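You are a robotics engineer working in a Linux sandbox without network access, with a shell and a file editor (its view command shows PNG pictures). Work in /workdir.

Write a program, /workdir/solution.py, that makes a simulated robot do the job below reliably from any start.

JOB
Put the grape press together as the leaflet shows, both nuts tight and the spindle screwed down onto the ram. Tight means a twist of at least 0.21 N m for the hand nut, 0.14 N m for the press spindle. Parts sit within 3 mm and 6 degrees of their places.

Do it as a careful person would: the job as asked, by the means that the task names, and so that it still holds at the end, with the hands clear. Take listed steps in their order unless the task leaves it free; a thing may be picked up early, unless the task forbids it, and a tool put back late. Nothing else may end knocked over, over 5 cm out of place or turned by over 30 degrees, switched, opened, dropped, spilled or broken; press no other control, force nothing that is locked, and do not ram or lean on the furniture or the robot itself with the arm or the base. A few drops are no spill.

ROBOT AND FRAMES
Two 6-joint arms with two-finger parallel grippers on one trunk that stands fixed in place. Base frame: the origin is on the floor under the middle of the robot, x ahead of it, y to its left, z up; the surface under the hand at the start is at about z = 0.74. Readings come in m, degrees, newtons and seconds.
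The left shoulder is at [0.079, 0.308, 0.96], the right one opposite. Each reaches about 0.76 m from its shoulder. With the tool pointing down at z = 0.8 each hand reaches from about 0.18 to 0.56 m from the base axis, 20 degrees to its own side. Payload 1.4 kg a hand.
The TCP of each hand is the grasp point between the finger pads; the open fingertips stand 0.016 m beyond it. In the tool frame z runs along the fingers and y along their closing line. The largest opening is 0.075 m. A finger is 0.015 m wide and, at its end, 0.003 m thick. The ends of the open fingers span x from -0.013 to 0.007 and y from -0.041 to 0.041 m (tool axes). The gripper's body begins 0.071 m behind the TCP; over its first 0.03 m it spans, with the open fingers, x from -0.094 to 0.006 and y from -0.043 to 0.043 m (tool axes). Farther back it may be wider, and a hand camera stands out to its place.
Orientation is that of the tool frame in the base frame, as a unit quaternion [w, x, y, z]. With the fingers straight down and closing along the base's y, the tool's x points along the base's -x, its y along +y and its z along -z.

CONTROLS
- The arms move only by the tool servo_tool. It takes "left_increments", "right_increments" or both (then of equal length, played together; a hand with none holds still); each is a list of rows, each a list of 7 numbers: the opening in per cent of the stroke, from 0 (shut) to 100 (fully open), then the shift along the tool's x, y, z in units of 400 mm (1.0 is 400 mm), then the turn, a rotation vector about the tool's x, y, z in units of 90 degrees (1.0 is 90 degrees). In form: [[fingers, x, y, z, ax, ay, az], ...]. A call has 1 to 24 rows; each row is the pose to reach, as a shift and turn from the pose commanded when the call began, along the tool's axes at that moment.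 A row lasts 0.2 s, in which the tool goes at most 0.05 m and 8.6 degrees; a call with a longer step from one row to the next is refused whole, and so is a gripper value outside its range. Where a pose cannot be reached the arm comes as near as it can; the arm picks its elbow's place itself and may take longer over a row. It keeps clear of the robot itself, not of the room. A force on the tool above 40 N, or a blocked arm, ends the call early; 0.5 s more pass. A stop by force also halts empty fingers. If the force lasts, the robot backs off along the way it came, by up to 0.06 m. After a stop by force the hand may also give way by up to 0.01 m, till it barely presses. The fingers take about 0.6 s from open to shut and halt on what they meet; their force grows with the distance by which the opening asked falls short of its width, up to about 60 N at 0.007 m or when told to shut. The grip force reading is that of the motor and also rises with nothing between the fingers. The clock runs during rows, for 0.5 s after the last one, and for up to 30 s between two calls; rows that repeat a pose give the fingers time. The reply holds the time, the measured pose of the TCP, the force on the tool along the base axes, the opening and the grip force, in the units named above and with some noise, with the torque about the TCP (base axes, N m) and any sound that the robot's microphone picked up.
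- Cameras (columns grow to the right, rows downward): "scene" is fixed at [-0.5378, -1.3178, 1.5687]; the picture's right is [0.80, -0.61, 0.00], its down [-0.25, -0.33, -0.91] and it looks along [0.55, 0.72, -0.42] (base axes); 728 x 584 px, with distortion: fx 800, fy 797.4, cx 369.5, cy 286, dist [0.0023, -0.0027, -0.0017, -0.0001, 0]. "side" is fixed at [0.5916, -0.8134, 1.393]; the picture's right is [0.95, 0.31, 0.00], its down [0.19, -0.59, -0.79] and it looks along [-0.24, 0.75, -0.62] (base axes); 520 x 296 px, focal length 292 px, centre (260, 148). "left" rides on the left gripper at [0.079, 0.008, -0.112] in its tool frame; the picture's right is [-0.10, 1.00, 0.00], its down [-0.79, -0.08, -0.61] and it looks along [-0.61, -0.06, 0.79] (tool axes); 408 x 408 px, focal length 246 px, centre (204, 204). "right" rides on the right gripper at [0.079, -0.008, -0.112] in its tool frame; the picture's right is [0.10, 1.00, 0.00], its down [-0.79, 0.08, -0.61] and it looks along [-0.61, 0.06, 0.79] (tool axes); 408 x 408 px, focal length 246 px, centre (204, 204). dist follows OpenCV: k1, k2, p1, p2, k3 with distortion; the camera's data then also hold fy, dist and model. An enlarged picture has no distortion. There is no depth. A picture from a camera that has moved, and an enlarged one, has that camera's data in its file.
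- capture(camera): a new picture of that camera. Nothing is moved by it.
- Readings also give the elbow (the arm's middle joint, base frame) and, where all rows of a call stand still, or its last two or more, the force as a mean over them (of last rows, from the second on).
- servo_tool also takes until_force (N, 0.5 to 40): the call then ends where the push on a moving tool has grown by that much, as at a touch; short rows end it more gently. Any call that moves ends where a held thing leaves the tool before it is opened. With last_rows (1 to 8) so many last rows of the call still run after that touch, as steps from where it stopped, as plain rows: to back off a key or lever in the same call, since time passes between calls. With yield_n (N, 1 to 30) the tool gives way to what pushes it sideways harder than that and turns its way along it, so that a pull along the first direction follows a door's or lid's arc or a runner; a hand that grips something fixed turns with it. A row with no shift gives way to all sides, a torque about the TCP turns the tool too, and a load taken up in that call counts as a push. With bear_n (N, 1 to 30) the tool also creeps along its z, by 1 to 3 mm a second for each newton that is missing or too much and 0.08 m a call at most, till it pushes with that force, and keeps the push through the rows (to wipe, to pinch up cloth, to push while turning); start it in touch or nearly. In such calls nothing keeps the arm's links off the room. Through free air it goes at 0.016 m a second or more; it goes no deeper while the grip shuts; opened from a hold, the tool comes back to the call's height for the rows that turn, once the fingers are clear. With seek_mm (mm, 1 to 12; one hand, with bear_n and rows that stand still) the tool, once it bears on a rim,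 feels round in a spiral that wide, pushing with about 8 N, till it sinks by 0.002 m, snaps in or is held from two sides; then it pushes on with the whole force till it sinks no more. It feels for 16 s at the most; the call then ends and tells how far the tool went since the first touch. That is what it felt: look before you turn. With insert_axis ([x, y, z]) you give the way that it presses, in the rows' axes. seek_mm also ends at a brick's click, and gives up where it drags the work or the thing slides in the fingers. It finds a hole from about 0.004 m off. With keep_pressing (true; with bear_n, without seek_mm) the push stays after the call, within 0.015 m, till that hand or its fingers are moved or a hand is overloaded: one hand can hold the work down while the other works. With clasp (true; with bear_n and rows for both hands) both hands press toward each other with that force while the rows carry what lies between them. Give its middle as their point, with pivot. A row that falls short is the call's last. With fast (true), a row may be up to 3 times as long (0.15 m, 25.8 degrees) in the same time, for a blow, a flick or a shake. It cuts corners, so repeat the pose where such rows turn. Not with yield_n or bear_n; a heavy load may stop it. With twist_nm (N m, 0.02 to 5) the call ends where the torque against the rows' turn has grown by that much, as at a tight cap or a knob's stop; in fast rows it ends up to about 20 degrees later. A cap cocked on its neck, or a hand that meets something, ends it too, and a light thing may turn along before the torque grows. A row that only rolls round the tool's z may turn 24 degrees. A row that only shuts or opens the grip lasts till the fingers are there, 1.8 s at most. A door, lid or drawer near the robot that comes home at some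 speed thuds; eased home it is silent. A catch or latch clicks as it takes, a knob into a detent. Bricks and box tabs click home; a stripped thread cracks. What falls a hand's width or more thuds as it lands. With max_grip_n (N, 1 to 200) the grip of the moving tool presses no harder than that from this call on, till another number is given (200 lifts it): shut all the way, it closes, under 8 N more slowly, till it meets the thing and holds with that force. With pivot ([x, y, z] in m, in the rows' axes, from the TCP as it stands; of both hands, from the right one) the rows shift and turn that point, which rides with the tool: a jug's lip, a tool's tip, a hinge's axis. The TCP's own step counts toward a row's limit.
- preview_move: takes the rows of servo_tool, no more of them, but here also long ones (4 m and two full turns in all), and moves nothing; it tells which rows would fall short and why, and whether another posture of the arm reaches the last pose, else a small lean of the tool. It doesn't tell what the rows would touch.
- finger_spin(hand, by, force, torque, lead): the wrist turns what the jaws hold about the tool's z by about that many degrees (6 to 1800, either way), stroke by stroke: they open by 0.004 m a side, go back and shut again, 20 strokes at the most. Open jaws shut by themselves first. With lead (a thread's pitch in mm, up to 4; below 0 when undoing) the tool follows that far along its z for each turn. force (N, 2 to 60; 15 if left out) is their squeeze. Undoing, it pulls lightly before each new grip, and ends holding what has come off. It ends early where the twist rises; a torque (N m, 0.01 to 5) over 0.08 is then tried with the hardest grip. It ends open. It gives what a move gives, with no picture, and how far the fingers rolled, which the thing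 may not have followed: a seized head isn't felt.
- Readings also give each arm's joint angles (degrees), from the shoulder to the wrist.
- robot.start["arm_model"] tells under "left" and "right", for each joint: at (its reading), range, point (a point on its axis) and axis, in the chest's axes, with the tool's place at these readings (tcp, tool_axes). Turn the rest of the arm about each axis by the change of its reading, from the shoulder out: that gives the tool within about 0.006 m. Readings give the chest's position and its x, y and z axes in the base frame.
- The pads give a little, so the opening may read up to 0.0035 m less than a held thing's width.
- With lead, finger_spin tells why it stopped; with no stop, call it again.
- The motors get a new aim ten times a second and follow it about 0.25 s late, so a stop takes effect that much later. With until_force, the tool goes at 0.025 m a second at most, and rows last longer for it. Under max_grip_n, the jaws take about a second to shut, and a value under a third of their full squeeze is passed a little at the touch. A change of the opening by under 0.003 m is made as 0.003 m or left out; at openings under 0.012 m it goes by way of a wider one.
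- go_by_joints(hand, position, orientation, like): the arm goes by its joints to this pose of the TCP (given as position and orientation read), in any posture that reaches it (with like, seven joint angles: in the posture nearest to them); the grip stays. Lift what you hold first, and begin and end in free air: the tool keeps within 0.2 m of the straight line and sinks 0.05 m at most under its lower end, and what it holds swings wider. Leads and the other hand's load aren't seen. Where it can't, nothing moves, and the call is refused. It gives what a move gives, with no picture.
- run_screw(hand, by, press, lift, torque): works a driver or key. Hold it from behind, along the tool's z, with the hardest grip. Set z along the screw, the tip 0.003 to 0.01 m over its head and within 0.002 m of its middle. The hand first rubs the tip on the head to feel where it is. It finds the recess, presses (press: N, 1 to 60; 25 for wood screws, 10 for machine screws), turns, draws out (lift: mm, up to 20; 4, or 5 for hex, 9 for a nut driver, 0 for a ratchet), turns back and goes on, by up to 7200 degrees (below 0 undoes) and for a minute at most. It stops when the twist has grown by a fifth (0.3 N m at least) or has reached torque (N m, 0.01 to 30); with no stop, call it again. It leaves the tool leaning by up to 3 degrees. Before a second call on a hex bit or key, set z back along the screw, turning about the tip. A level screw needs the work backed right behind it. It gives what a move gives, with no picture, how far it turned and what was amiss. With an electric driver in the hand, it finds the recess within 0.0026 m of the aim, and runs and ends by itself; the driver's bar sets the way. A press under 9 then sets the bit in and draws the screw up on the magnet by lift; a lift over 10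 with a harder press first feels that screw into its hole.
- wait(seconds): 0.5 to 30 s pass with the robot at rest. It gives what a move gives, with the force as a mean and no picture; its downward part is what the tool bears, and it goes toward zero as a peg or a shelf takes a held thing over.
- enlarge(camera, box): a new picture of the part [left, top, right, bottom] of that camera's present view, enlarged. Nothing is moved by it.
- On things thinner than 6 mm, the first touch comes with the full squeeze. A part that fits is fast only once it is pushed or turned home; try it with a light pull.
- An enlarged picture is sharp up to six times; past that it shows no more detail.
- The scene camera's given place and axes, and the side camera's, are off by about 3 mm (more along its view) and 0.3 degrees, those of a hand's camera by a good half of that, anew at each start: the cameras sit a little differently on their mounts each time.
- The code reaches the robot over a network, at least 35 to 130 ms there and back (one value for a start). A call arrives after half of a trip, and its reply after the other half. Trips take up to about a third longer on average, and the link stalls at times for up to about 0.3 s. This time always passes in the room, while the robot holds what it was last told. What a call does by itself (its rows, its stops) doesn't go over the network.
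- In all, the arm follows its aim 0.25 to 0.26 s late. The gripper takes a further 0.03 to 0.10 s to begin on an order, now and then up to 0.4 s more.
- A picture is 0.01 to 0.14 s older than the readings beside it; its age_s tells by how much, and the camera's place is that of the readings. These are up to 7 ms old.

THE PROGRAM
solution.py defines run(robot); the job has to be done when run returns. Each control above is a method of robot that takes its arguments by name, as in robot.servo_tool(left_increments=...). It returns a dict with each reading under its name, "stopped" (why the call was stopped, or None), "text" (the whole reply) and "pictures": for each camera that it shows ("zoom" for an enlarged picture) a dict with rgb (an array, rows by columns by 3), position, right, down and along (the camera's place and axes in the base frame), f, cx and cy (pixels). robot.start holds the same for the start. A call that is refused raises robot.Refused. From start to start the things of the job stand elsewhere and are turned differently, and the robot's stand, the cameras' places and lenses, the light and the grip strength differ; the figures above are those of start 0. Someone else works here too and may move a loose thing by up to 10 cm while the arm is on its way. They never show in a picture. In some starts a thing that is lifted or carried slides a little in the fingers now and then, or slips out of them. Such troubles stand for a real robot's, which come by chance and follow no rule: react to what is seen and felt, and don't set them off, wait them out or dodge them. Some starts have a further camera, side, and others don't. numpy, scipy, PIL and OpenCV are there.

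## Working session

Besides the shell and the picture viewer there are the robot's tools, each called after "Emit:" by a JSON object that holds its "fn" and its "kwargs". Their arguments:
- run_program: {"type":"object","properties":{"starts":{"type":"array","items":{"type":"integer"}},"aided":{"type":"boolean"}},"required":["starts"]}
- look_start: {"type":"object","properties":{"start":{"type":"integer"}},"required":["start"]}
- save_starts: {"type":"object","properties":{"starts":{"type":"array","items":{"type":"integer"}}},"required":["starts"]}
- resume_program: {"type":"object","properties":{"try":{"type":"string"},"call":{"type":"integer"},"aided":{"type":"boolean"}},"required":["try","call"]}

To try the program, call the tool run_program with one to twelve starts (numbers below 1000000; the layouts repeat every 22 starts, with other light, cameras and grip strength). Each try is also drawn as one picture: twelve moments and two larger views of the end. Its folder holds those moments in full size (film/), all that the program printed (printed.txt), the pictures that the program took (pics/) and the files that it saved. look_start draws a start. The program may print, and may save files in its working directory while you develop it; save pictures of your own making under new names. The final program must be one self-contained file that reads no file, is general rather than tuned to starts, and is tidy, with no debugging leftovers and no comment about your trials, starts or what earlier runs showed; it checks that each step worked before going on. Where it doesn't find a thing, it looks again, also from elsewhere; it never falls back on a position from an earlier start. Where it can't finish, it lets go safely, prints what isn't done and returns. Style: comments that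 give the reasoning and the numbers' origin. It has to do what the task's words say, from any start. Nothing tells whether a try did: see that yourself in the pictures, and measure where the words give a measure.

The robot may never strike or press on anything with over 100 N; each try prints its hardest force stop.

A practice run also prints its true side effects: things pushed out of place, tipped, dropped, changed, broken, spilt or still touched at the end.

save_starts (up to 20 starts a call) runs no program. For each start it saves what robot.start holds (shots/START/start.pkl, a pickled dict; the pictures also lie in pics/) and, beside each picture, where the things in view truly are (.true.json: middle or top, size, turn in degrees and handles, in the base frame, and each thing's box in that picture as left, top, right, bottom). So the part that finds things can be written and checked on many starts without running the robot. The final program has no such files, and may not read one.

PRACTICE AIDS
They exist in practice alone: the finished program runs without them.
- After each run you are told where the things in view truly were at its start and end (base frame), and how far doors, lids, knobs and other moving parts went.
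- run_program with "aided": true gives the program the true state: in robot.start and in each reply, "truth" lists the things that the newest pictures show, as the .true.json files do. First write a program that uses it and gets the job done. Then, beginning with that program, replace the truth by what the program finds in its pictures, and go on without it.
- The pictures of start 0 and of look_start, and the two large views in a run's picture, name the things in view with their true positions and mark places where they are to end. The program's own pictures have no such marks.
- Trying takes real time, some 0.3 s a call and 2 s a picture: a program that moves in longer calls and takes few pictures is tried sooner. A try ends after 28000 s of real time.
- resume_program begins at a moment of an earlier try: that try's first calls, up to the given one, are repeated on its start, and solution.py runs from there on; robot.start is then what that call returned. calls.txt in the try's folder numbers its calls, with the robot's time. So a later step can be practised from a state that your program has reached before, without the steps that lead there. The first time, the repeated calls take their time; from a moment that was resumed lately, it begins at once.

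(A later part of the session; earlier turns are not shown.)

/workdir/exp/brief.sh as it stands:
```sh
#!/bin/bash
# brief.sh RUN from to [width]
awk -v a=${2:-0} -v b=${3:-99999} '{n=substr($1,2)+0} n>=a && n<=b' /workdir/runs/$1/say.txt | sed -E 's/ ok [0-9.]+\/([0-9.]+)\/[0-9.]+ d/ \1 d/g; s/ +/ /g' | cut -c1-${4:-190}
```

Emit:
{"fn": "run_program", "kwargs": {"starts": [19,5,36,2], "aided": true}}

```text
start 19: the program ran to its end; ended at 1972 s after 1203 calls; force stops 0; side effects: none; picture: runs/034_start19/film.png
truly, at the start (base frame, m): press pan middle [0.478, -0.02, 0.825], turned -92.0 degrees; strainer dish middle [0.315, 0.231, 0.748], turned -119.0 degrees; basket half middle [0.51, 0.187, 0.782], turned 88.0 degrees; basket half middle [0.66, 0.342, 0.782], turned 171.0 degrees; brass staple middle [0.565, -0.416, 0.759], turned 0.0 degrees; spacer tube middle [0.334, 0.416, 0.812], turned -105.0 degrees; brass staple middle [0.313, -0.124, 0.759], turned 139.0 degrees; spacer tube middle [0.401, 0.397, 0.812], turned -105.0 degrees; press ram middle [0.323, -0.234, 0.79], turned -146.0 degrees; crossbar middle [0.339, -0.457, 0.751], turned -77.0 degrees; hand nut middle [0.458, -0.39, 0.749], turned -150.0 degrees; hand nut middle [0.55, -0.462, 0.749], turned -58.0 degrees; press spindle middle [0.502, -0.304, 0.756], turned -2.0 degrees; spacer holder middle [0.367, 0.407, 0.765], turned -105.0 degrees; press parts holder middle [0.547, -0.289, 0.76], turned -89.0 degrees
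truly, at the end (base frame, m): press pan middle [0.478, -0.02, 0.825], turned -92.0 degrees; strainer dish middle [0.491, -0.02, 0.761], turned 161.0 degrees; basket half middle [0.494, 0.012, 0.795], turned 88.0 degrees; basket half middle [0.491, -0.053, 0.795], turned -91.0 degrees; brass staple middle [0.415, -0.018, 0.828], turned 86.0 degrees; spacer tube middle [0.489, -0.12, 0.809], turned 176.0 degrees; brass staple middle [0.57, -0.023, 0.828], turned 85.0 degrees; spacer tube middle [0.494, 0.079, 0.809], turned -153.0 degrees; press ram middle [0.491, -0.021, 0.806], turned -137.0 degrees; crossbar middle [0.492, -0.019, 0.877], turned 89.0 degrees; hand nut middle [0.489, -0.12, 0.897], turned -146.0 degrees; hand nut middle [0.495, 0.08, 0.897], turned -69.0 degrees; press spindle middle [0.492, -0.019, 0.897], turned -7.0 degrees; spacer holder middle [0.367, 0.407, 0.765], turned -105.0 degrees
The press is put together, with the nuts and the spindle tight.
calls 1203 real 1787 cpu 247 sim 1972

start 5: the program ran to its end; ended at 908 s after 463 calls; force stops 0; side effects: none; picture: runs/034_start5/film.png
truly, at the start (base frame, m): press pan middle [0.566, 0.147, 0.825], turned -91.0 degrees; strainer dish middle [0.498, 0.401, 0.748], turned -25.0 degrees; basket half middle [0.737, 0.273, 0.782], turned -1.0 degrees; basket half middle [0.618, 0.572, 0.782], turned -96.0 degrees; brass staple middle [0.402, -0.298, 0.759], turned 42.0 degrees; spacer tube middle [0.37, 0.558, 0.812], turned -89.0 degrees; brass staple middle [0.57, -0.302, 0.759], turned -80.0 degrees; spacer tube middle [0.44, 0.559, 0.812], turned -89.0 degrees; press ram middle [0.494, -0.094, 0.79], turned -48.0 degrees; crossbar middle [0.371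, -0.046, 0.751], turned 89.0 degrees; hand nut middle [0.528, -0.203, 0.749], turned 28.0 degrees; hand nut middle [0.667, -0.299, 0.749], turned -72.0 degrees; press spindle middle [0.516, -0.399, 0.757], turned 33.0 degrees; spacer holder middle [0.405, 0.559, 0.765], turned -89.0 degrees; press parts holder middle [0.645, -0.12, 0.76], turned -90.0 degrees
truly, at the end (base frame, m): press pan middle [0.542, 0.164, 0.825], turned -80.0 degrees; strainer dish middle [0.556, 0.167, 0.761], turned -105.0 degrees; basket half middle [0.552, 0.199, 0.795], turned 100.0 degrees; basket half middle [0.563, 0.135, 0.795], turned -80.0 degrees; brass staple middle [0.416, 0.169, 0.759], turned 27.0 degrees; spacer tube middle [0.37, 0.558, 0.812], turned -89.0 degrees; brass staple middle [0.634, 0.18, 0.828], turned -81.0 degrees; spacer tube middle [0.44, 0.559, 0.812], turned -89.0 degrees; press ram middle [0.494, -0.094, 0.79], turned -48.0 degrees; crossbar middle [0.371, -0.046, 0.751], turned 89.0 degrees; hand nut middle [0.528, -0.203, 0.749], turned 28.0 degrees; hand nut middle [0.667, -0.299, 0.749], turned -72.0 degrees; press spindle middle [0.516, -0.399, 0.757], turned 33.0 degrees; spacer holder middle [0.405, 0.559, 0.765], turned -89.0 degrees
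T296 the staple isn't seen where it should be
T440 the staple isn't seen where it should be
T450 no staple can be brought to its place
T451 no staple can be brought to its place
T452 no staple can be brought to its place
T453 no staple can be brought to its place
T454 no staple can be brought to its place
T455 no staple can be brought to its place
T456 no staple can be brought to its place
T457 no staple can be brought to its place
T458 no staple can be brought to its place
T459 no staple can be brought to its place
T460 no staple can be brought to its place
T461 no staple can be brought to its place
T462 no staple can be brought to its place
Not done: staple, ram, spacer tube, spacer tube, crossbar, nut, nut, spindle; no staple can be brought to its place.
calls 463 real 985 cpu 418 sim 908

start 36: the program ran to its end; ended at 811 s after 321 calls; force stops 0; side effects: bp half1 is still touched; picture: runs/034_start36/film.png
truly, at the start (base frame, m): press pan middle [0.427, -0.103, 0.825], turned -1.0 degrees; strainer dish middle [0.37, 0.15, 0.748], turned 110.0 degrees; basket half middle [0.639, 0.151, 0.782], turned -177.0 degrees; basket half middle [0.659, 0.356, 0.782], turned -102.0 degrees; brass staple middle [0.461, -0.471, 0.759], turned -134.0 degrees; spacer tube middle [0.367, 0.306, 0.812], turned -114.0 degrees; brass staple middle [0.286, -0.24, 0.759], turned 161.0 degrees; spacer tube middle [0.431, 0.277, 0.812], turned -114.0 degrees; press ram middle [0.452, -0.3, 0.79], turned -175.0 degrees; crossbar middle [0.357, -0.376, 0.751], turned -92.0 degrees; hand nut middle [0.684, -0.344, 0.749], turned -8.0 degrees; hand nut middle [0.65, -0.534, 0.749], turned 92.0 degrees; press spindle middle [0.67, -0.06, 0.757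], turned -16.0 degrees; spacer holder middle [0.399, 0.292, 0.765], turned -114.0 degrees; press parts holder middle [0.595, -0.32, 0.76], turned -90.0 degrees
truly, at the end (base frame, m): press pan middle [0.427, -0.103, 0.825], turned -1.0 degrees; strainer dish middle [0.426, -0.093, 0.761], turned 138.0 degrees; basket half middle [0.461, 0.039, 0.8], turned -178.0 degrees; basket half middle [0.456, 0.066, 0.774], turned -177.0 degrees; brass staple middle [0.461, -0.471, 0.759], turned -134.0 degrees; spacer tube middle [0.367, 0.306, 0.812], turned -114.0 degrees; brass staple middle [0.286, -0.24, 0.759], turned 161.0 degrees; spacer tube middle [0.431, 0.277, 0.812], turned -114.0 degrees; press ram middle [0.452, -0.3, 0.79], turned -175.0 degrees; crossbar middle [0.357, -0.376, 0.751], turned -92.0 degrees; hand nut middle [0.684, -0.344, 0.749], turned -8.0 degrees; hand nut middle [0.65, -0.534, 0.749], turned 92.0 degrees; press spindle middle [0.67, -0.06, 0.757], turned -16.0 degrees; spacer holder middle [0.399, 0.292, 0.765], turned -114.0 degrees; press parts holder middle [0.595, -0.32, 0.76], turned -90.0 degrees
T188 the basket half isn't seen where it should be
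DROP 211 basket half
T213 dropped
DROP 276 basket half
T278 dropped
T296 the left arm finds no clear way
T298 the left arm finds no clear way
T300 the left arm finds no clear way
T303 the left arm finds no clear way
T305 the left arm finds no clear way
T307 the left arm finds no clear way
T309 the left arm finds no clear way
T311 the left arm finds no clear way
T313 the left arm finds no clear way
T315 the left arm finds no clear way
T317 the left arm finds no clear way
T317 the left arm finds no clear way
T319 the left arm finds no clear way
T321 the left arm finds no clear way
Not done: basket half, basket half, staple, staple, ram, spacer tube, spacer tube, crossbar, nut, nut, spindle; the left arm finds no clear way.
calls 321 real 1255 cpu 737 sim 811

start 2: the program ran to its end; ended at 924 s after 556 calls; force stops 0; side effects: none; picture: runs/034_start2/film.png
truly, at the start (base frame, m): press pan middle [0.551, 0.171, 0.825], turned 174.0 degrees; strainer dish middle [0.402, 0.399, 0.748], turned 86.0 degrees; basket half middle [0.608, 0.452, 0.782], turned -78.0 degrees; basket half middle [0.661, 0.584, 0.782], turned 94.0 degrees; brass staple middle [0.702, -0.055, 0.759], turned -62.0 degrees; spacer tube middle [0.372, 0.582, 0.812], turned -111.0 degrees; brass staple middle [0.596, -0.228, 0.746], turned 170.0 degrees; spacer tube middle [0.437, 0.557, 0.812], turned -111.0 degrees; press ram middle [0.444, -0.02, 0.79], turned -171.0 degrees; crossbar middle [0.327, 0.0, 0.751], turned -100.0 degrees; hand nut middle [0.673, -0.044, 0.749], turned 150.0 degrees; hand nut middle [0.371, -0.207, 0.749], turned 53.0 degrees; press spindle middle [0.451, -0.245, 0.757], turned -140.0 degrees; spacer holder middle [0.404,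 0.569, 0.765], turned -111.0 degrees; press parts holder middle [0.576, -0.089, 0.76], turned -82.0 degrees
truly, at the end (base frame, m): press pan middle [0.551, 0.171, 0.825], turned 174.0 degrees; strainer dish middle [0.55, 0.157, 0.761], turned 142.0 degrees; basket half middle [0.582, 0.153, 0.795], turned -6.0 degrees; basket half middle [0.519, 0.159, 0.795], turned 174.0 degrees; brass staple middle [0.729, -0.069, 0.746], turned -2.0 degrees; spacer tube middle [0.372, 0.582, 0.812], turned -111.0 degrees; brass staple middle [0.559, 0.233, 0.828], turned 174.0 degrees; spacer tube middle [0.437, 0.557, 0.812], turned -111.0 degrees; press ram middle [0.444, -0.02, 0.79], turned -171.0 degrees; crossbar middle [0.327, 0.0, 0.751], turned -100.0 degrees; hand nut middle [0.673, -0.044, 0.749], turned 150.0 degrees; hand nut middle [0.371, -0.207, 0.749], turned 53.0 degrees; press spindle middle [0.451, -0.245, 0.757], turned -140.0 degrees; spacer holder middle [0.404, 0.569, 0.765], turned -111.0 degrees
T528 the fingers didn't shut on the staple as they should
T542 no staple can be brought to its place
T543 no staple can be brought to its place
T544 no staple can be brought to its place
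T545 no staple can be brought to its place
T546 no staple can be brought to its place
T547 no staple can be brought to its place
T548 no staple can be brought to its place
T549 no staple can be brought to its place
T550 no staple can be brought to its place
T551 no staple can be brought to its place
T552 no staple can be brought to its place
T553 no staple can be brought to its place
T554 no staple can be brought to its place
Not done: staple, ram, spacer tube, spacer tube, crossbar, nut, nut, spindle; no staple can be brought to its place.
calls 556 real 919 cpu 322 sim 924
```

```bash
cd /workdir; exp/brief.sh 034_start5 60 463 150 | grep -E "TUG|confirm.*True|SURVEY m.*'|LOSE|PICK|PUT|TROUB|held" | uniq -f1 | head -50; exp/brief.sh 034_start5 428 452 170; echo; exp/brief.sh 034_start2 500 544 170
```

```text
[75] TUGGED [569.7 155.5 740.2] -85.05869227913294
[75] TUG left [569.7 155.5 740.2] -85.05869227913294 [-0.6 0.8 -0. ]
[102] TUGGED [558.5 168.4 740.3] -79.96865852599343
[102] PICK left strainer dish at [500.6 403.6 748.5] cost 0.0 t=197
[114] held (1.7 0.4 -0.8|0.1 0.3 0.0) open 3.0 tilt 1
[114] PUT left strainer dish pan [558.5 168. 751.9] t=211
[141] PICK left basket half at [623.9 570.5 782.4] cost 0.8 t=242
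[160] held (1.1 0.8 -0.9|1.6 0.2 -1.5) open 8.4 tilt 50
[160] PUT left basket half pan [559.4 165.9 752.1] t=270
[201] PICK left basket half at [743.3 271.1 782. ] cost 6.0 t=310
[216] held (-15.8 0.0 -5.2|1.3 -10.1 2.0) open 7.5 tilt 66
[216] PUT left basket half pan [559.2 165.2 752.2] t=334
[260] PICK right staple at [ 404.8 -301.8 758.7] cost 0.2 t=392
[272] held (-6.6 0.2 1.4|60.6 -0.4 169.1) open 30.9 tilt 20
[272] PUT right staple None [430. -65. 740.] t=405
[292] PICK left staple at [428.8 -64.8 757.4] cost 0.4 t=436
[295] LOSE staple [428.3 -64.7 757.5]
[296] TROUBLE the staple isn't seen where it should be
[297] SURVEY missing ['staple']
[309] confirm staple True 1.00/0.98/0.99 z 0.91/0.99 [438. -73. 753.] tilt 40 [14.4 -4.1 6.6] 
[311] PICK right staple at [ 574.3 -303.5 758.6] cost 0.2 t=542
[329] held (-4.4 0.0 3.1|-62.1 -0.6 -168.9) open 31.2 tilt 20
[329] PUT right staple None [ 430. -170. 740.] t=562
[348] PICK left staple at [ 430.8 -170.3 759.1] cost 0.4 t=590
[363] held (-14.6 -0.0 13.9|114.1 0.2 139.1) open 30.9 tilt 40
[363] PUT left staple pan [635.8 178.9 808.2] t=611
[388] PICK left staple at [442.5 -78.7 740.2] cost 2.2 t=638
[407] held (-5.9 0.4 -5.6|1.0 0.3 -4.3) open 31.2 tilt 43
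[407] PUT left staple pan [483.9 152.7 808.1] t=664
[440] LOSE staple [484.2 153.3 825.3]
[440] TROUBLE the staple isn't seen where it should be
[441] SURVEY missing ['staple']
[450] confirm staple True 1.00/0.97/0.97 z 0.99/0.98 [418. 169. 762.] tilt 178 [ 1.6 -0. 2.8] 
[450] TROUBLE no staple can be brought to its place
[435] creep [-0. -0. 26.] 8 lag -0.4 (-0.6 -0.1 -0.4|0.0 -0.1 -0.1)
[435] lower True (-0.6 -0.1 -1.4|0.0 -0.1 -0.1)
[440] study pan 0.89 d0.6, stap no 0.58/0.67/0.45 d0.0, z:pan 0.85 d0.1, z:stap no 0.60/0.50/0.42 d0.0 miss(0.1 -0.5 -1.5|0.1 0.0 -0.2) err[26.6 61.3 66.1] t180
[440] LOSE staple [484.2 153.3 825.3]
[440] TROUBLE the staple isn't seen where it should be
[441] SURVEY missing ['staple']
[441] GOAL staple
[442] travel 1 (-1.3 2.2 0.4|0.1 -0.1 0.2)
[444] fallen staple 34s (415, 174, 760, 28) (621, 181, 846, 35) (623, 181, 846, 39) true (416, 169, 759, 180) (634, 180, 828, 0)
[445] confirm staple False 1.00/0.92/0.92 z 0.84/0.87 [411. 173. 757.] tilt 2 [-4.8 3.5 -1.6] WRONG
[446] confirm staple False 1.00/0.91/0.85 z 0.77/0.83 [626. 182. 846.] tilt 40 [-8.4 1.7 17.9] WRONG
[447] travel 1 (-1.7 2.2 2.7|-0.1 0.1 0.0)
[449] fallen staple 36s (410, 173, 758, 12) (416, 173, 760, 41) (418, 169, 763, 176) true (416, 169, 759, 180) (634, 180, 828, 0)
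[450] confirm staple True 1.00/0.97/0.97 z 0.99/0.98 [418. 169. 762.] tilt 178 [ 1.6 -0. 2.8] 
[450] SURVEY missing []
[450] TROUBLE no staple can be brought to its place
[451] SURVEY missing []
[451] GOAL staple
[451] SURVEY missing []
[451] TROUBLE no staple can be brought to its place
[452] SURVEY missing []
[452] GOAL staple
[452] SURVEY missing []
[452] TROUBLE no staple can be brought to its place

[500] study pan 1.00 d0.6, stap 1.00 d0.0, z:pan 0.95 d0.0, z:stap 0.99 d0.1 miss(0.4 0.3 23.9|0.0 -0.3 0.1) err[-0.7 -1.1 -1.5] t0
[503] creep [ 0. 0. 10.8] 3 lag 2.4 (0.5 0.1 2.4|-0.1 -0.5 -0.0)
[506] creep [0. 0. 6.] 2 lag 2.2 (1.6 0.2 2.2|-0.0 -0.5 -0.1)
[506] lower True (1.6 0.2 1.2|-0.0 -0.5 -0.1)
[511] study pan 1.00 d0.3, stap 0.85 d0.7, z:pan 0.96 d0.0, z:stap 0.99 d0.8 miss(1.2 0.1 0.3|0.0 -0.1 -0.8) err[-0.8 0.1 -1.1] t0
[511] SURVEY missing ['leaflet']
[511] GOAL staple
[511] SURVEY missing ['leaflet']
[513] travel 2 (-0.9 0.4 5.9|1.2 -0.5 -0.1)
[513] PICK right staple at [696.9 -55.1 758.5] cost 5.2 t=758
[515] travel 2 (1.4 -0.4 4.1|0.2 -0.7 -0.2)
[517] study stap 0.99 d1.0, z:stap 0.98 d0.5 tilt0
[520] settle (-1.5 0.1 -3.2|-0.1 0.6 0.2) 2 (-1.0 -0.8 -1.9|-0.1 0.4 -0.0)
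[522] study stap 0.96 d0.2, z:stap 0.93 d0.3 tilt0
[522] settle (-1.7 -0.7 -1.9|0.0 0.4 0.1) 0 (-1.7 -0.7 -1.9|0.0 0.4 0.1)
[524] settle (0.8 -1.2 -0.2|-0.2 -0.2 -0.3) 1 (0.6 -0.5 2.3|0.0 -0.1 0.1)
[528] LOSE staple [697.1 -55.8 758.7]
[528] TROUBLE the fingers didn't shut on the staple as they should
[529] SURVEY missing ['leaflet', 'staple']
[529] GOAL staple
[531] travel 2 (-0.7 0.8 1.1|-0.3 -0.1 0.3)
[532] travel 1 (-1.2 -0.1 -1.9|-0.3 0.8 0.3)
[535] confirm leaflet False 1.00/0.99/0.81 z 0.70/0.76 [334. 95. 873.] tilt 60 None 
[535] fallen staple 21s (443, 5, 794, 66) (455, -13, 788, 116) (583, 144, 828, 45) true (729, -69, 746, 90) (559, 233, 828, 0)
[536] travel 1 (0.7 0.3 5.8|1.4 -0.4 0.2)
[538] travel 2 (0.7 -1.5 -0.4|-0.1 0.2 -0.5)
[541] confirm leaflet True 0.94/1.00/0.99 z 0.97/0.99 [840. 126. 873.] tilt 60 None 
[541] fallen staple 30s (713, -61, 758, 47) (714, -60, 755, 46) (713, -61, 757, 49) true (729, -69, 746, 90) (559, 233, 828, 0)
[542] confirm staple True 1.00/0.98/0.99 z 0.99/0.99 [722. -72. 746.] tilt 90 [-6.8 -2.7 0.3] 
[542] SURVEY missing []
[542] TROUBLE no staple can be brought to its place
[543] SURVEY missing []
[543] GOAL staple
[543] SURVEY missing []
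[543] TROUBLE no staple can be brought to its place
[544] SURVEY missing []
[544] GOAL staple
[544] SURVEY missing []
[544] TROUBLE no staple can be brought to its place
```

```bash
cd /workdir; exp/brief.sh 034_start36 186 300 170 | grep -v "settle"; ls runs/034_start36/film | tail -4
```

```text
[186] travel 2 (-2.1 -0.9 -2.0|0.3 0.4 -0.3)
[187] LOSE basket half [500.1 74.5 781.5]
[188] study half GONE 0.96/0.34/0.58 d0.0 tilt0
[188] TROUBLE the basket half isn't seen where it should be
[189] SURVEY missing ['basket half']
[189] GOAL basket half
[191] travel 2 (-0.7 1.3 0.6|-0.3 -0.2 0.2)
[192] travel 1 (-0.7 0.4 -2.4|0.1 0.3 0.1)
[194] fallen basket half 159s (542, 157, 778, 1) (544, 160, 780, 5) (543, 155, 776, 1) true (639, 151, 782, 0) (551, 151, 782, 0)
[195] confirm basket half True 1.00/0.93/0.99 z 0.93/0.96 [539. 158. 780.] tilt 0 [-11.8 6.7 -1.6] 
[195] SURVEY missing []
[196] travel 1 (-0.2 -1.4 1.0|0.3 0.1 -1.1)
[196] PICK right basket half at [540.1 156.1 780.4] cost 0.8 t=420
[199] travel 3 (0.7 0.2 -1.0|0.2 0.5 0.1)
[201] study half 0.96 d6.0, z:half 0.90 d0.3 tilt0
[204] study half 0.98 d0.5, z:half 0.96 d0.1 tilt0
[210] study half 0.96 d1.1, z:half 0.94 d0.2 tilt2
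[210] held (0.8 0.7 -0.9|1.2 0.4 -1.0) open 8.4 tilt 50
[210] PUT right basket half pan [417.9 -85.7 752.5] t=441
[211] DROP basket half [445.5 4.1 908.7] of 275.0 178.0
[212] SOUND ['heard: thud']
[213] TROUBLE dropped
[215] LOSE basket half [451. 8.9 915.7]
[215] SURVEY missing ['basket half']
[215] GOAL basket half
[217] travel 2 (0.7 1.4 -0.7|0.0 -0.1 0.2)
[219] travel 2 (-1.0 0.9 -2.2|0.1 0.6 0.6)
[221] fallen basket half 141s (455, 56, 773, 92) (449, 58, 778, 89) (455, 57, 776, 93) true (639, 151, 782, 0) (464, 51, 772, 90)
[222] confirm basket half True 1.00/0.98/0.99 z 0.97/0.99 [453. 55. 771.] tilt 90 [-11. 4.2 -1.2] 
[222] SURVEY missing []
[222] PICK left basket half at [624.5 159.1 782.3] cost 0.7 t=464
[223] travel 1 (-2.5 -0.8 0.2|0.3 0.1 0.1)
[225] study half 0.95 d2.0, z:half 0.93 d0.1 tilt0
[230] study half 0.94 d0.4, z:half 0.96 d0.2 tilt0
[239] study half 0.96 d1.7, z:half 0.97 d0.4 tilt2
[239] held (-0.4 0.4 -2.2|1.7 0.4 -0.8) open 7.3 tilt 40
[239] PUT left basket half None [343.1 174.3 740. ] t=520
[243] travel 4 (2.8 -2.3 2.2|-0.7 -0.1 0.1)
[245] study half 0.97 d0.2, z:half 0.99 d0.2 miss(6.6 0.9 26.9|-0.3 -1.2 0.1)
[248] study half 0.99 d0.0, z:half 0.99 d0.1 miss(2.6 -0.4 25.2|-0.0 -0.5 0.2)
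[251] study half 0.96 d0.0, z:half 0.98 d0.1 miss(1.2 0.0 4.8|-0.1 -0.4 -0.2)
[253] creep [0. 0. 7.] 2 lag 1.8 (1.7 -0.0 1.8|-0.2 -0.1 -0.3)
[253] lower True (1.7 -0.0 0.8|-0.2 -0.1 -0.3)
[258] study half 0.95 d1.4, z:half 0.95 d0.0 miss(1.7 1.3 -0.2|0.1 0.1 -0.2)
[259] PICK left basket half at [361.8 144. 782.3] cost 1.1 t=550
[262] travel 3 (-0.3 -0.5 -0.3|0.1 -0.0 0.1)
[264] study half 0.93 d0.6, z:half 0.91 d0.1 tilt0
[267] study half 0.93 d0.2, z:half 0.94 d0.1 tilt0
[273] study half 0.91 d2.0, z:half 0.90 d0.2 tilt1
[273] held (3.2 -0.5 0.2|-2.9 0.1 -0.9) open 8.0 tilt 40
[273] PUT left basket half pan [417.8 -86.1 752.8] t=579
[276] DROP basket half [393.4 36.5 889.1] of 299.0 174.0
[278] TROUBLE dropped
[280] LOSE basket half [398.9 32.7 894.7]
[280] SURVEY missing ['basket half']
[280] GOAL basket half
[281] travel 1 (0.7 0.1 1.8|-0.7 -0.1 0.3)
[283] fallen basket half 151s (442, 72, 801, 115) (468, 20, 789, 108) (435, 77, 813, 69) true (471, 20, 800, 103) (469, 62, 772, 90)
[284] confirm basket half True 0.91/0.95/0.99 z 0.94/0.94 [461. 22. 798.] tilt 103 [-9.5 1.9 -2.3] 
[284] SURVEY missing []
[284] PICK left basket half at [457.9 64.7 769.1] cost 4.7 t=595
[285] travel 1 (0.9 -1.6 0.4|-0.6 0.0 0.1)
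[287] study half 0.96 d2.5, z:half 0.96 d0.2 tilt90
[290] study half 0.99 d0.5, z:half 0.96 d0.1 tilt90
[296] study half 0.83 d3.4, z:half 0.80 d1.1 tilt90
[296] held (0.5 -0.8 -0.8|-3.5 -6.4 -1.5) open 27.6 tilt 16
[296] PUT left basket half pan [418.1 -86.6 752.9] t=652
[296] TROUBLE the left arm finds no clear way
[298] SURVEY missing []
[298] GOAL basket half
[298] SURVEY missing []
[298] PUT left basket half pan [418.1 -86.6 752.9] t=659
[298] TROUBLE the left arm finds no clear way
[300] SURVEY missing []
[300] GOAL basket half
[300] SURVEY missing []
[300] PUT left basket half pan [418.1 -86.6 752.9] t=666
[300] TROUBLE the left arm finds no clear way
08_411s.png
09_527s.png
10_659s.png
11_811s.png
```

```bash
cd /workdir; ls src exp; wc -l src/*.py; ls runs | tail -20
```

```text
exp:
an1.py
an2.py
an3.py
an4.py
base.py
bench.py
brief.sh
calls.py
confstat.py
dbg.py
drop.py
e1.py
e2.py
e3.py
e4.py
e5.py
e6.py
ed.py
err.pkl
errs.py
exact.py
fitsp.py
hd.py
heads.sh
hist.py
hue.py
ld.py
load.py
m_err.py
m_err2.py
m_fing.py
m_fr.py
m_hand.py
m_more.py
m_more2.py
m_pan.py
m_parts.py
m_sp.py
mk318.py
mkdrop.py
res.py
selfan.py
selfan2.py
selfmap.py
t1.py
t2.py
t3.py
t4.py
t_5.py
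t_cam.py
t_chk.py
t_det.py
t_fall.py
t_geo.py
t_leaf.py
t_plan.py
t_sp.py
t_sp2.py
t_trunk.py
t_trunk2.py
t_tug.py
t_z.py
t_z2.py
t_z3.py
t_z4.py
t_z5.py
tw.sh
vis0.py
x1.py
x2.py
x_keep.py
x_prop.py
x_res.py
x_screw.py
x_sp.py
x_t.py

src:
a_math.py
b_arm.py
c_shapes.py
d_vision.py
e_kinds.py
f_belief.py
g_world.py
h_plan.py
i_work.py
j_job.py
   123 src/a_math.py
   290 src/b_arm.py
   354 src/c_shapes.py
   316 src/d_vision.py
   129 src/e_kinds.py
   120 src/f_belief.py
   506 src/g_world.py
   277 src/h_plan.py
   353 src/i_work.py
   257 src/j_job.py
  2725 total
027_start11
027_start12
027_start13
027_start14
028_start15
028_start16
028_start17
028_start36
029_start15
030_start17
031_start17
032_start17
033_start15
033_start17
033_start18
033_start19
034_start19
034_start2
034_start36
034_start5
```

```bash
cd /workdir; cat src/a_*.py src/b_arm.py
```

```text
import collections
import contextlib
import itertools
import math
from functools import cached_property
from typing import NamedTuple

import cv2
import numpy as np
from numpy.lib.stride_tricks import sliding_window_view
from scipy.sparse.csgraph import shortest_path
from scipy.spatial import KDTree

# ---------------------------------------------------------------------------
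# Poses: 4 x 4 matrices, metres and radians unless a name says otherwise
# ---------------------------------------------------------------------------
MM = 0.001
DEG = math.pi / 180
X, Y, Z = np.eye(3)


def unit(v):
    v = np.asarray(v, float)
    return v / np.maximum(np.linalg.norm(v, axis=-1, keepdims=True), 1e-12)


def norm(v):
    return float(np.linalg.norm(v))


def lengths(v):
    return np.sqrt(np.einsum("...i,...i", v, v))


def wrap(angle):
    return (angle + math.pi) % math.tau - math.pi


def shift(x=0.0, y=0.0, z=0.0):
    T = np.eye(4)
    T[:3, 3] = x, y, z
    return T


def turn(vector, about=None):
    """The turn by a rotation vector, about the origin or about a given point."""
    T = np.eye(4)
    T[:3, :3] = cv2.Rodrigues(np.asarray(vector, float))[0]
    if about is not None:
        T[:3, 3] = about - T[:3, :3] @ about
    return T


def turn_of(T):
    """The rotation vector of a pose."""
    R = T[:3, :3]
    v = np.array([R[2, 1] - R[1, 2], R[0, 2] - R[2, 0], R[1, 0] - R[0, 1]]) / 2
    if norm(v) < 1e-3 and np.trace(R) < 0:
        return cv2.Rodrigues(np.ascontiguousarray(R))[0].ravel()
    return unit(v) * math.atan2(norm(v), (np.trace(R) - 1) / 2)


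def inv(T):
    U = np.eye(4)
    U[:3, :3] = T[:3, :3].T
    U[:3, 3] = -T[:3, :3].T @ T[:3, 3]
    return U


def apply(T, points):
    return np.asarray(points, float) @ T[:3, :3].T + T[:3, 3]


def nudged(T, step):
    """T shifted by step[:3] and turned about its own origin by step[3:], both along the base axes."""
    return shift(*step[:3]) @ turn(step[3:], T[:3, 3]) @ T


def gap(A, B):
    """The step that nudges A onto B."""
    return np.r_[B[:3, 3] - A[:3, 3], turn_of(B @ inv(A))]


def moved(T, step):
    """T shifted by step[:3] and turned by step[3:], both along its own axes."""
    return T @ shift(*step[:3]) @ turn(step[3:])


def step_to(A, B):
    """The step that moves A onto B."""
    D = inv(A) @ B
    return np.r_[D[:3, 3], turn_of(D)]


def adjoint(T):
    """Turns a small step along T's own axes into the same motion, told in the frame that T is given in."""
    A = np.zeros((6, 6))
    A[:3, :3] = A[3:, 3:] = T[:3, :3]
    A[:3, 3:] = np.cross(T[:3, 3], T[:3, :3].T).T
    return A


def spread(mm, degrees):
    """The covariance of a step. Either value may be one number or one for each axis."""
    return np.diag(np.r_[np.ones(3) * mm * MM, np.ones(3) * degrees * DEG] ** 2)


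def ramp(value, zero, one):
    return np.clip((value - zero) / (one - zero), 0, 1)


def placed(x, y, z, yaw=0.0):
    return shift(x, y, z) @ turn(Z * yaw)


def yaw_of(T):
    return math.atan2(T[1, 0], T[0, 0])


def swing(a, b):
    """The shortest rotation vector that takes direction a to direction b."""
    c = np.cross(a, b)
    return unit(c) * math.atan2(norm(c), np.dot(a, b))


# ---------------------------------------------------------------------------
# The arms. Link lengths and joint ranges are those of robot.start["arm_model"], put in one
# form for both sides: yaw, three pitches, wrist yaw and roll.
# ---------------------------------------------------------------------------
SHOULDER = np.array([0.06, 0.3, 0.0])       # the left yaw axis, from the chest
SHOULDER_OFFSET, UPPER_ARM, WRIST_LINK = 0.02, 0.264, 0.074
FOREARM = np.array([-0.06, 0.0, 0.245])
WRIST_TO_TCP = np.array([0.044, 0.0, 0.1663])
# The yaw is kept to the front, and the elbow (straight at 14 degrees) always a little bent.
LOWEST = np.array([-135, -86, 27, -86, -84, -116]) * DEG
HIGHEST = np.array([135, 116, 172, 86, 84, 116]) * DEG
# How far each joint's friction lets it stand from its command, as the readings show.
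PLAY = np.array([0.2, 0.8, 0.5, 0.45, 0.45, 0.47]) * DEG
STIR = 0.04 * DEG                                   # less than this, a joint isn't asked to move
STIFFNESS = np.array([80, 80, 80, 10, 10, 10])      # N m per radian, from how far a push bends the arm
FRICTION_FORCE = 20                                 # N; a reading above this is no longer the joints' friction
STROKE = 0.075
ROW_SHIFT, ROW_TURN, MOST_ROWS = 0.048, 8.4 * DEG, 24   # just within what servo_tool takes

# A finger's sections as the cameras show them, in mm in the tool frame: z, front x, back x, thickness.
FINGER = np.array([[16, 6, -5, 2.5], [0, 6.5, -14.5, 4.5], [-20, 8, -32.5, 9.5], [-52, 6, -60, 22]])


def spins(axis, angles):
    """A stack of poses, turned about base axis 0, 1 or 2."""
    i, j = (axis + 1) % 3, (axis + 2) % 3
    T = np.tile(np.eye(4), np.shape(angles) + (1, 1))
    T[..., i, i] = T[..., j, j] = np.cos(angles)
    T[..., j, i] = np.sin(angles)
    T[..., i, j] = -T[..., j, i]
    return T


def finger_balls():
    """Balls (x, y, z, radius) that fill the finger on the +y side of a shut gripper."""
    balls = []
    for z in (14.5, 10.5, 6, 0, -7, -15, -24, -35, -47):
        front, back, thick = (np.interp(-z, -FINGER[:, 0], FINGER[:, k]) for k in (1, 2, 3))
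        count = math.ceil((front - back - thick) / max(4.0, 0.7 * thick)) + 1
        balls += [(x, thick / 2, z, thick / 2) for x in np.linspace(front - thick / 2, back + thick / 2, count)]
    return np.array(balls + [(-68, 10, -52, 10), (-84, 10, -52, 10)]) * MM


def body_balls(sign):
    """Balls for the gripper's body, its roll motor, and the camera on its stalk."""
    balls = [(x, y, -76, 17) for x in (-8, -32, -56, -80) for y in (-40, -14, 14, 40)]
    balls += [(-44, 0, z, 35) for z in (-105, -135)]
    balls += [(x, 4 * sign, -123, 7) for x in range(0, 71, 14)] + [(86, 8 * sign, -121, 14)]
    return np.array(balls) * MM


FINGER_BALLS = finger_balls()
FINGERS = 2 * len(FINGER_BALLS)
LINK_BALLS = {1: np.array([(0, 0, z, 45) for z in (120, 180)] + [(0, 0, 264, 55)]) * MM,
              2: np.array([(-55, 0, 20, 52)] + [(-60, 0, z, 34) for z in (75, 115, 155, 195)] + [(-60, 0, 245, 45)]) * MM,
              3: np.array([(0, 0, 74, 40), (-45, 0, 70, 36)]) * MM}
# The shoulder's housing and the upper arm, as preview_move guards them: x, lowest z, highest z and radius of a rod.
OWN_LINKS = np.array([(15, -110, 14, 56), (8, -18, 264, 41)]) * MM


class Chain:
    """The geometry of one arm. Every method takes single values or stacks of them."""

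    def __init__(self, side, chest):
        self.sign = 1 if side == "left" else -1
        self.base = np.asarray(chest, float) + SHOULDER * [1, self.sign, 1]
        self.body = body_balls(self.sign)

    def frames(self, q):
        """The frame of each joint, then that of the tool."""
        q = np.asarray(q)
        offsets = self.base, X * SHOULDER_OFFSET, Z * UPPER_ARM, FOREARM, Z * WRIST_LINK, 0 * Z
        frames, T = [], np.eye(4)
        for k, (axis, offset) in enumerate(zip((2, 1, 1, 1, 0, 2), offsets)):
            T = T @ shift(*offset) @ spins(axis, q[..., k])
            frames.append(T)
        return frames + [T @ shift(*WRIST_TO_TCP)]

    def tool(self, q):
        return self.frames(q)[-1]

    def jacobian(self, q):
        """How the TCP shifts and the tool turns (base axes) with each joint."""
        frames = self.frames(q)
        axes = [T[:3, axis] for T, axis in zip(frames, (2, 1, 1, 1, 0, 2))]
        return np.array([np.r_[np.cross(a, frames[-1][:3, 3] - T[:3, 3]), a] for a, T in zip(axes, frames)]).T

    def joints(self, T):
        """The elbow-up joints for a tool pose. Out of reach, the elbow comes out straight."""
        R = T[..., :3, :3]
        wrist = T[..., :3, 3] - R @ WRIST_TO_TCP - self.base
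        yaw = np.arctan2(wrist[..., 1], wrist[..., 0])
        L = spins(2, -yaw)[..., :3, :3] @ R
        pitch = np.arctan2(L[..., 0, 2], L[..., 2, 2]) % math.tau
        sideways = -np.arcsin(np.clip(L[..., 1, 2], -1, 1))
        roll = np.arctan2(L[..., 1, 0], L[..., 1, 1])
        out = np.hypot(wrist[..., 0], wrist[..., 1]) - SHOULDER_OFFSET - WRIST_LINK * np.sin(pitch)
        up = wrist[..., 2] - WRIST_LINK * np.cos(pitch)
        a, b = UPPER_ARM, norm(FOREARM)
        bend = np.arccos(np.clip((out ** 2 + up ** 2 - a * a - b * b) / (2 * a * b), -1, 1))
        shoulder = np.arctan2(out, up) - np.arctan2(b * np.sin(bend), a + b * np.cos(bend))
        elbow = bend + math.atan2(-FOREARM[0], FOREARM[2])
        return np.stack([yaw, shoulder, elbow, pitch - shoulder - elbow, sideways, roll], axis=-1)

    def balls(self, q, opening):
        """Centres and radii of balls that fill the arm: first the fingers, then the body, then the links."""
        frames = self.frames(q)
        finger = FINGER_BALLS + [0, opening / 2, 0, 0]
        groups = [(frames[-1], np.vstack([finger, finger * [1, -1, 1, 1], self.body]))]
        groups += [(frames[k], balls) for k, balls in LINK_BALLS.items()]
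        centres = [balls[:, :3] @ np.swapaxes(T[..., :3, :3], -1, -2) + T[..., None, :3, 3] for T, balls in groups]
        return np.concatenate(centres, axis=-2), np.concatenate([balls[:, 3] for _, balls in groups])

    def folded(self, q):
        """How far the gripper's body and camera are from the arm's own shoulder and upper arm."""
        frames, rooms = self.frames(q), []
        for frame, (x, low, high, radius) in zip(frames, OWN_LINKS):
            T = np.linalg.inv(frame) @ frames[-1]
            points = self.body[:, :3] @ np.swapaxes(T[..., :3, :3], -1, -2) + T[..., None, :3, 3] - X * x
            points[..., 2] -= np.clip(points[..., 2], low, high)
            rooms.append((lengths(points) - self.body[:, 3] - radius).min(axis=-1))
        return np.minimum(*rooms)


def slack(q):
    """How far the joint nearest to an end of its range is from it; below zero, the pose is out of reach."""
    return np.minimum(q - LOWEST, HIGHEST - q).min(axis=-1)


def row_lengths(poses):
    """The steps from pose to pose, as shares of the longest row."""
    steps = np.array([gap(A, B) for A, B in zip(poses, poses[1:])])
    return np.maximum(lengths(steps[:, :3]) / ROW_SHIFT, lengths(steps[:, 3:]) / ROW_TURN)


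def read_pose(reply, side):
    w, *v = unit(reply[side + "_orientation"])
    return shift(*reply[side + "_position"]) @ turn(unit(v) * 2 * math.atan2(norm(v), w))


class Trouble(Exception):
    """A step didn't work out. The job takes stock and tries it again."""


class Arm(Chain):
    """Drives one arm to joint values as they are read, making up for the joints' friction and sag.

    A joint stays put while its command lies within a band round it, and trails at that band's end when
    it moves. The band's middle and half width (play) are learnt as the arm works.
    """

    def __init__(self, robot, side):
        super().__init__(side, robot.start["chest position"])
        self.robot, self.side = robot, side
        self.note(robot.start)
        self.command = self.read.copy()
        self.width = STROKE                  # the opening asked for
        self.weight, self.lever = 0.0, 0 * Z
        self.forget()

    def forget(self):
        self.band = np.c_[np.zeros(6), PLAY]
        self.band_doubt = np.tile(np.diag([0.3 * DEG, 0.2 * DEG]) ** 2, (6, 1, 1))

    def note(self, reply):
        self.read = read_pose(reply, self.side)
        self.q = self.joints(self.read)
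        self.angles = list(reply[self.side + "_joint angles"])
        self.opening = reply[self.side + "_opening"]
        self.force = norm(reply[self.side + "_ft_force"])
        self.torque = np.array(reply[self.side + "_ft_torque"])

    def arrived(self, reply, command, expected=()):
        """Takes in the reply to a move. True if it was stopped for an `expected` reason; other stops are Trouble."""
        self.note(reply)
        stopped = reply["stopped"]
        self.command = self.read.copy() if stopped else command     # as the robot has it
        if stopped and not any(reason in stopped for reason in expected):
            raise Trouble(f"the {self.side} arm was stopped: {stopped}")
        return bool(stopped)

    def send(self, poses, widths=None, **options):
        """Commands the poses, a row each. With twist_nm: True if a knob stood fast, so that the twist grew or the pads slipped."""
        plan = list(zip(poses, widths or [self.width] * len(poses)))
        for first in range(0, len(plan), MOST_ROWS):
            part = plan[first:first + MOST_ROWS]
            steps = [(inv(self.command) @ T, width) for T, width in part]
            rows = [[100 * width / STROKE, *(D[:3, 3] / 0.4), *(turn_of(D) / (90 * DEG))] for D, width in steps]
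            reply = self.robot.servo_tool(**{self.side + "_increments": np.array(rows).tolist()}, **options)
            command, self.width = part[-1]
            if self.arrived(reply, command, ("torque grew", "left the tool") if "twist_nm" in options else ()):
                return True
        return False

    def rows_through(self, commands):
        """Poses through the joint commands, as few as the length of a row allows."""
        poses, q = [self.command], self.joints(self.command)
        for goal in commands:
            for count in itertools.count(1):
                more = list(self.tool(np.linspace(q, goal, count + 1)[1:]))
                if row_lengths(poses[-1:] + more).max() <= 1:
                    break
            poses, q = poses + more, goal
        return poses[1:]

    def carry(self, mass, point=(0, 0, 0)):
        """Tells the arm what it bears from now on, and where in the tool frame."""
        self.weight, self.lever = 9.81 * mass, np.array(point)
        self.band_doubt[1:4, 0, 0] += (0.2 * DEG) ** 2

    def sag(self, q):
        """How far the command has to lie from each joint for it to be in the middle of its band."""
        lift = np.r_[Z, np.cross(self.tool(q)[:3, :3] @ self.lever, Z)] * self.weight
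        return self.band[:, 0] + lift @ self.jacobian(q) / STIFFNESS

    def lead(self, path):
        """Commands for a joint path, each at the end of the band toward which its joint moves."""
        play = self.band[:, 1]
        ahead = np.clip(self.joints(self.command) - self.q - self.sag(self.q), -play, play)
        commands, last = [], self.q
        for q in path:
            moving = np.abs(q - last) > STIR
            ahead = np.where(moving, play * np.sign(q - last), ahead)
            if not commands:
                commands.append(last + self.sag(last) + ahead)      # takes up the play, so all joints start together
            last = np.where(moving, q, last)
            commands.append(last + self.sag(last) + ahead)
        return commands

    def follow(self, path, **options):
        """Moves along a joint path."""
        far = min(1.0, norm(path[-1] - self.q) / (60 * DEG))
        self.band_doubt += far * np.diag([0.2 * DEG, 0.08 * DEG]) ** 2
        poses = self.rows_through(self.lead(path))
        return self.send(poses + poses[-1:], **options)

    def jump(self, command):
        """A short step by joints: it is truer than rows are, and doesn't build on the last command."""
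        T = self.tool(command)
        half = turn_of(T) / 2
        quaternion = [math.cos(norm(half)), *(unit(half) * math.sin(norm(half))).tolist()]
        try:
            reply = self.robot.go_by_joints(hand=self.side, position=T[:3, 3].tolist(), orientation=quaternion,
                                            like=self.angles)
        except self.robot.Refused:
            self.send(self.rows_through([command]))
        else:
            self.arrived(reply, T)

    def step(self, q):
        """One jump toward joint values. How far each joint gets tells where its band ends."""
        before, command = self.q, self.lead([q])[-1]
        self.jump(command)
        way = np.sign(q - before) * (np.abs(q - before) > STIR)
        # A joint that didn't stir has its band's end a little farther still.
        stuck = (self.q - before) * way < 0.75 * STIR
        surprise = command - self.q - self.sag(self.q) - way * (self.band[:, 1] - 2 * STIR * stuck)
        for k in np.flatnonzero(way):
            h, P = np.array([1, way[k]]), self.band_doubt[k] + np.diag([0.05 * DEG, 0.01 * DEG]) ** 2
            gain = P @ h / (h @ P @ h + (0.13 * DEG) ** 2)
            self.band[k] += gain * surprise[k]
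            self.band_doubt[k] = P - np.outer(gain, h @ P)
        self.band[:, 1] = np.clip(self.band[:, 1], 0.3 * PLAY, 3 * PLAY)

    def settle(self, q, within, tip=(0, 0, 0)):
        """Corrects in free air until `tip` (tool frame) is read that near its place, sideways.

        Height counts half as much, and a turn by a lever of 0.04 m.
        """
        goal, sizes = self.tool(q) @ shift(*tip), []
        for _ in range(6):
            error = gap(self.read @ shift(*tip), goal)
            sizes.append(max(norm(error[:2]), abs(error[2]) / 2, 0.04 * norm(error[3:])))
            # A joint that breaks loose may overshoot once; an arm that is held up stays far off.
            stuck = len(sizes) > 2 and min(sizes[-3:]) > max(4 * MM, within, 0.7 * sizes[-3])
            if stuck or self.force > FRICTION_FORCE:
                self.forget()
                raise Trouble(f"something holds the {self.side} arm up")
            if sizes[-1] < within:
                break
            self.step(q)

    def relax(self):
        """Puts the command in the middle of the friction band, so that the arm pushes on nothing."""
        self.jump(self.q + self.sag(self.q))

    def fingers(self, width, **options):
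        self.send([self.command], [min(width, STROKE)], **options)
```

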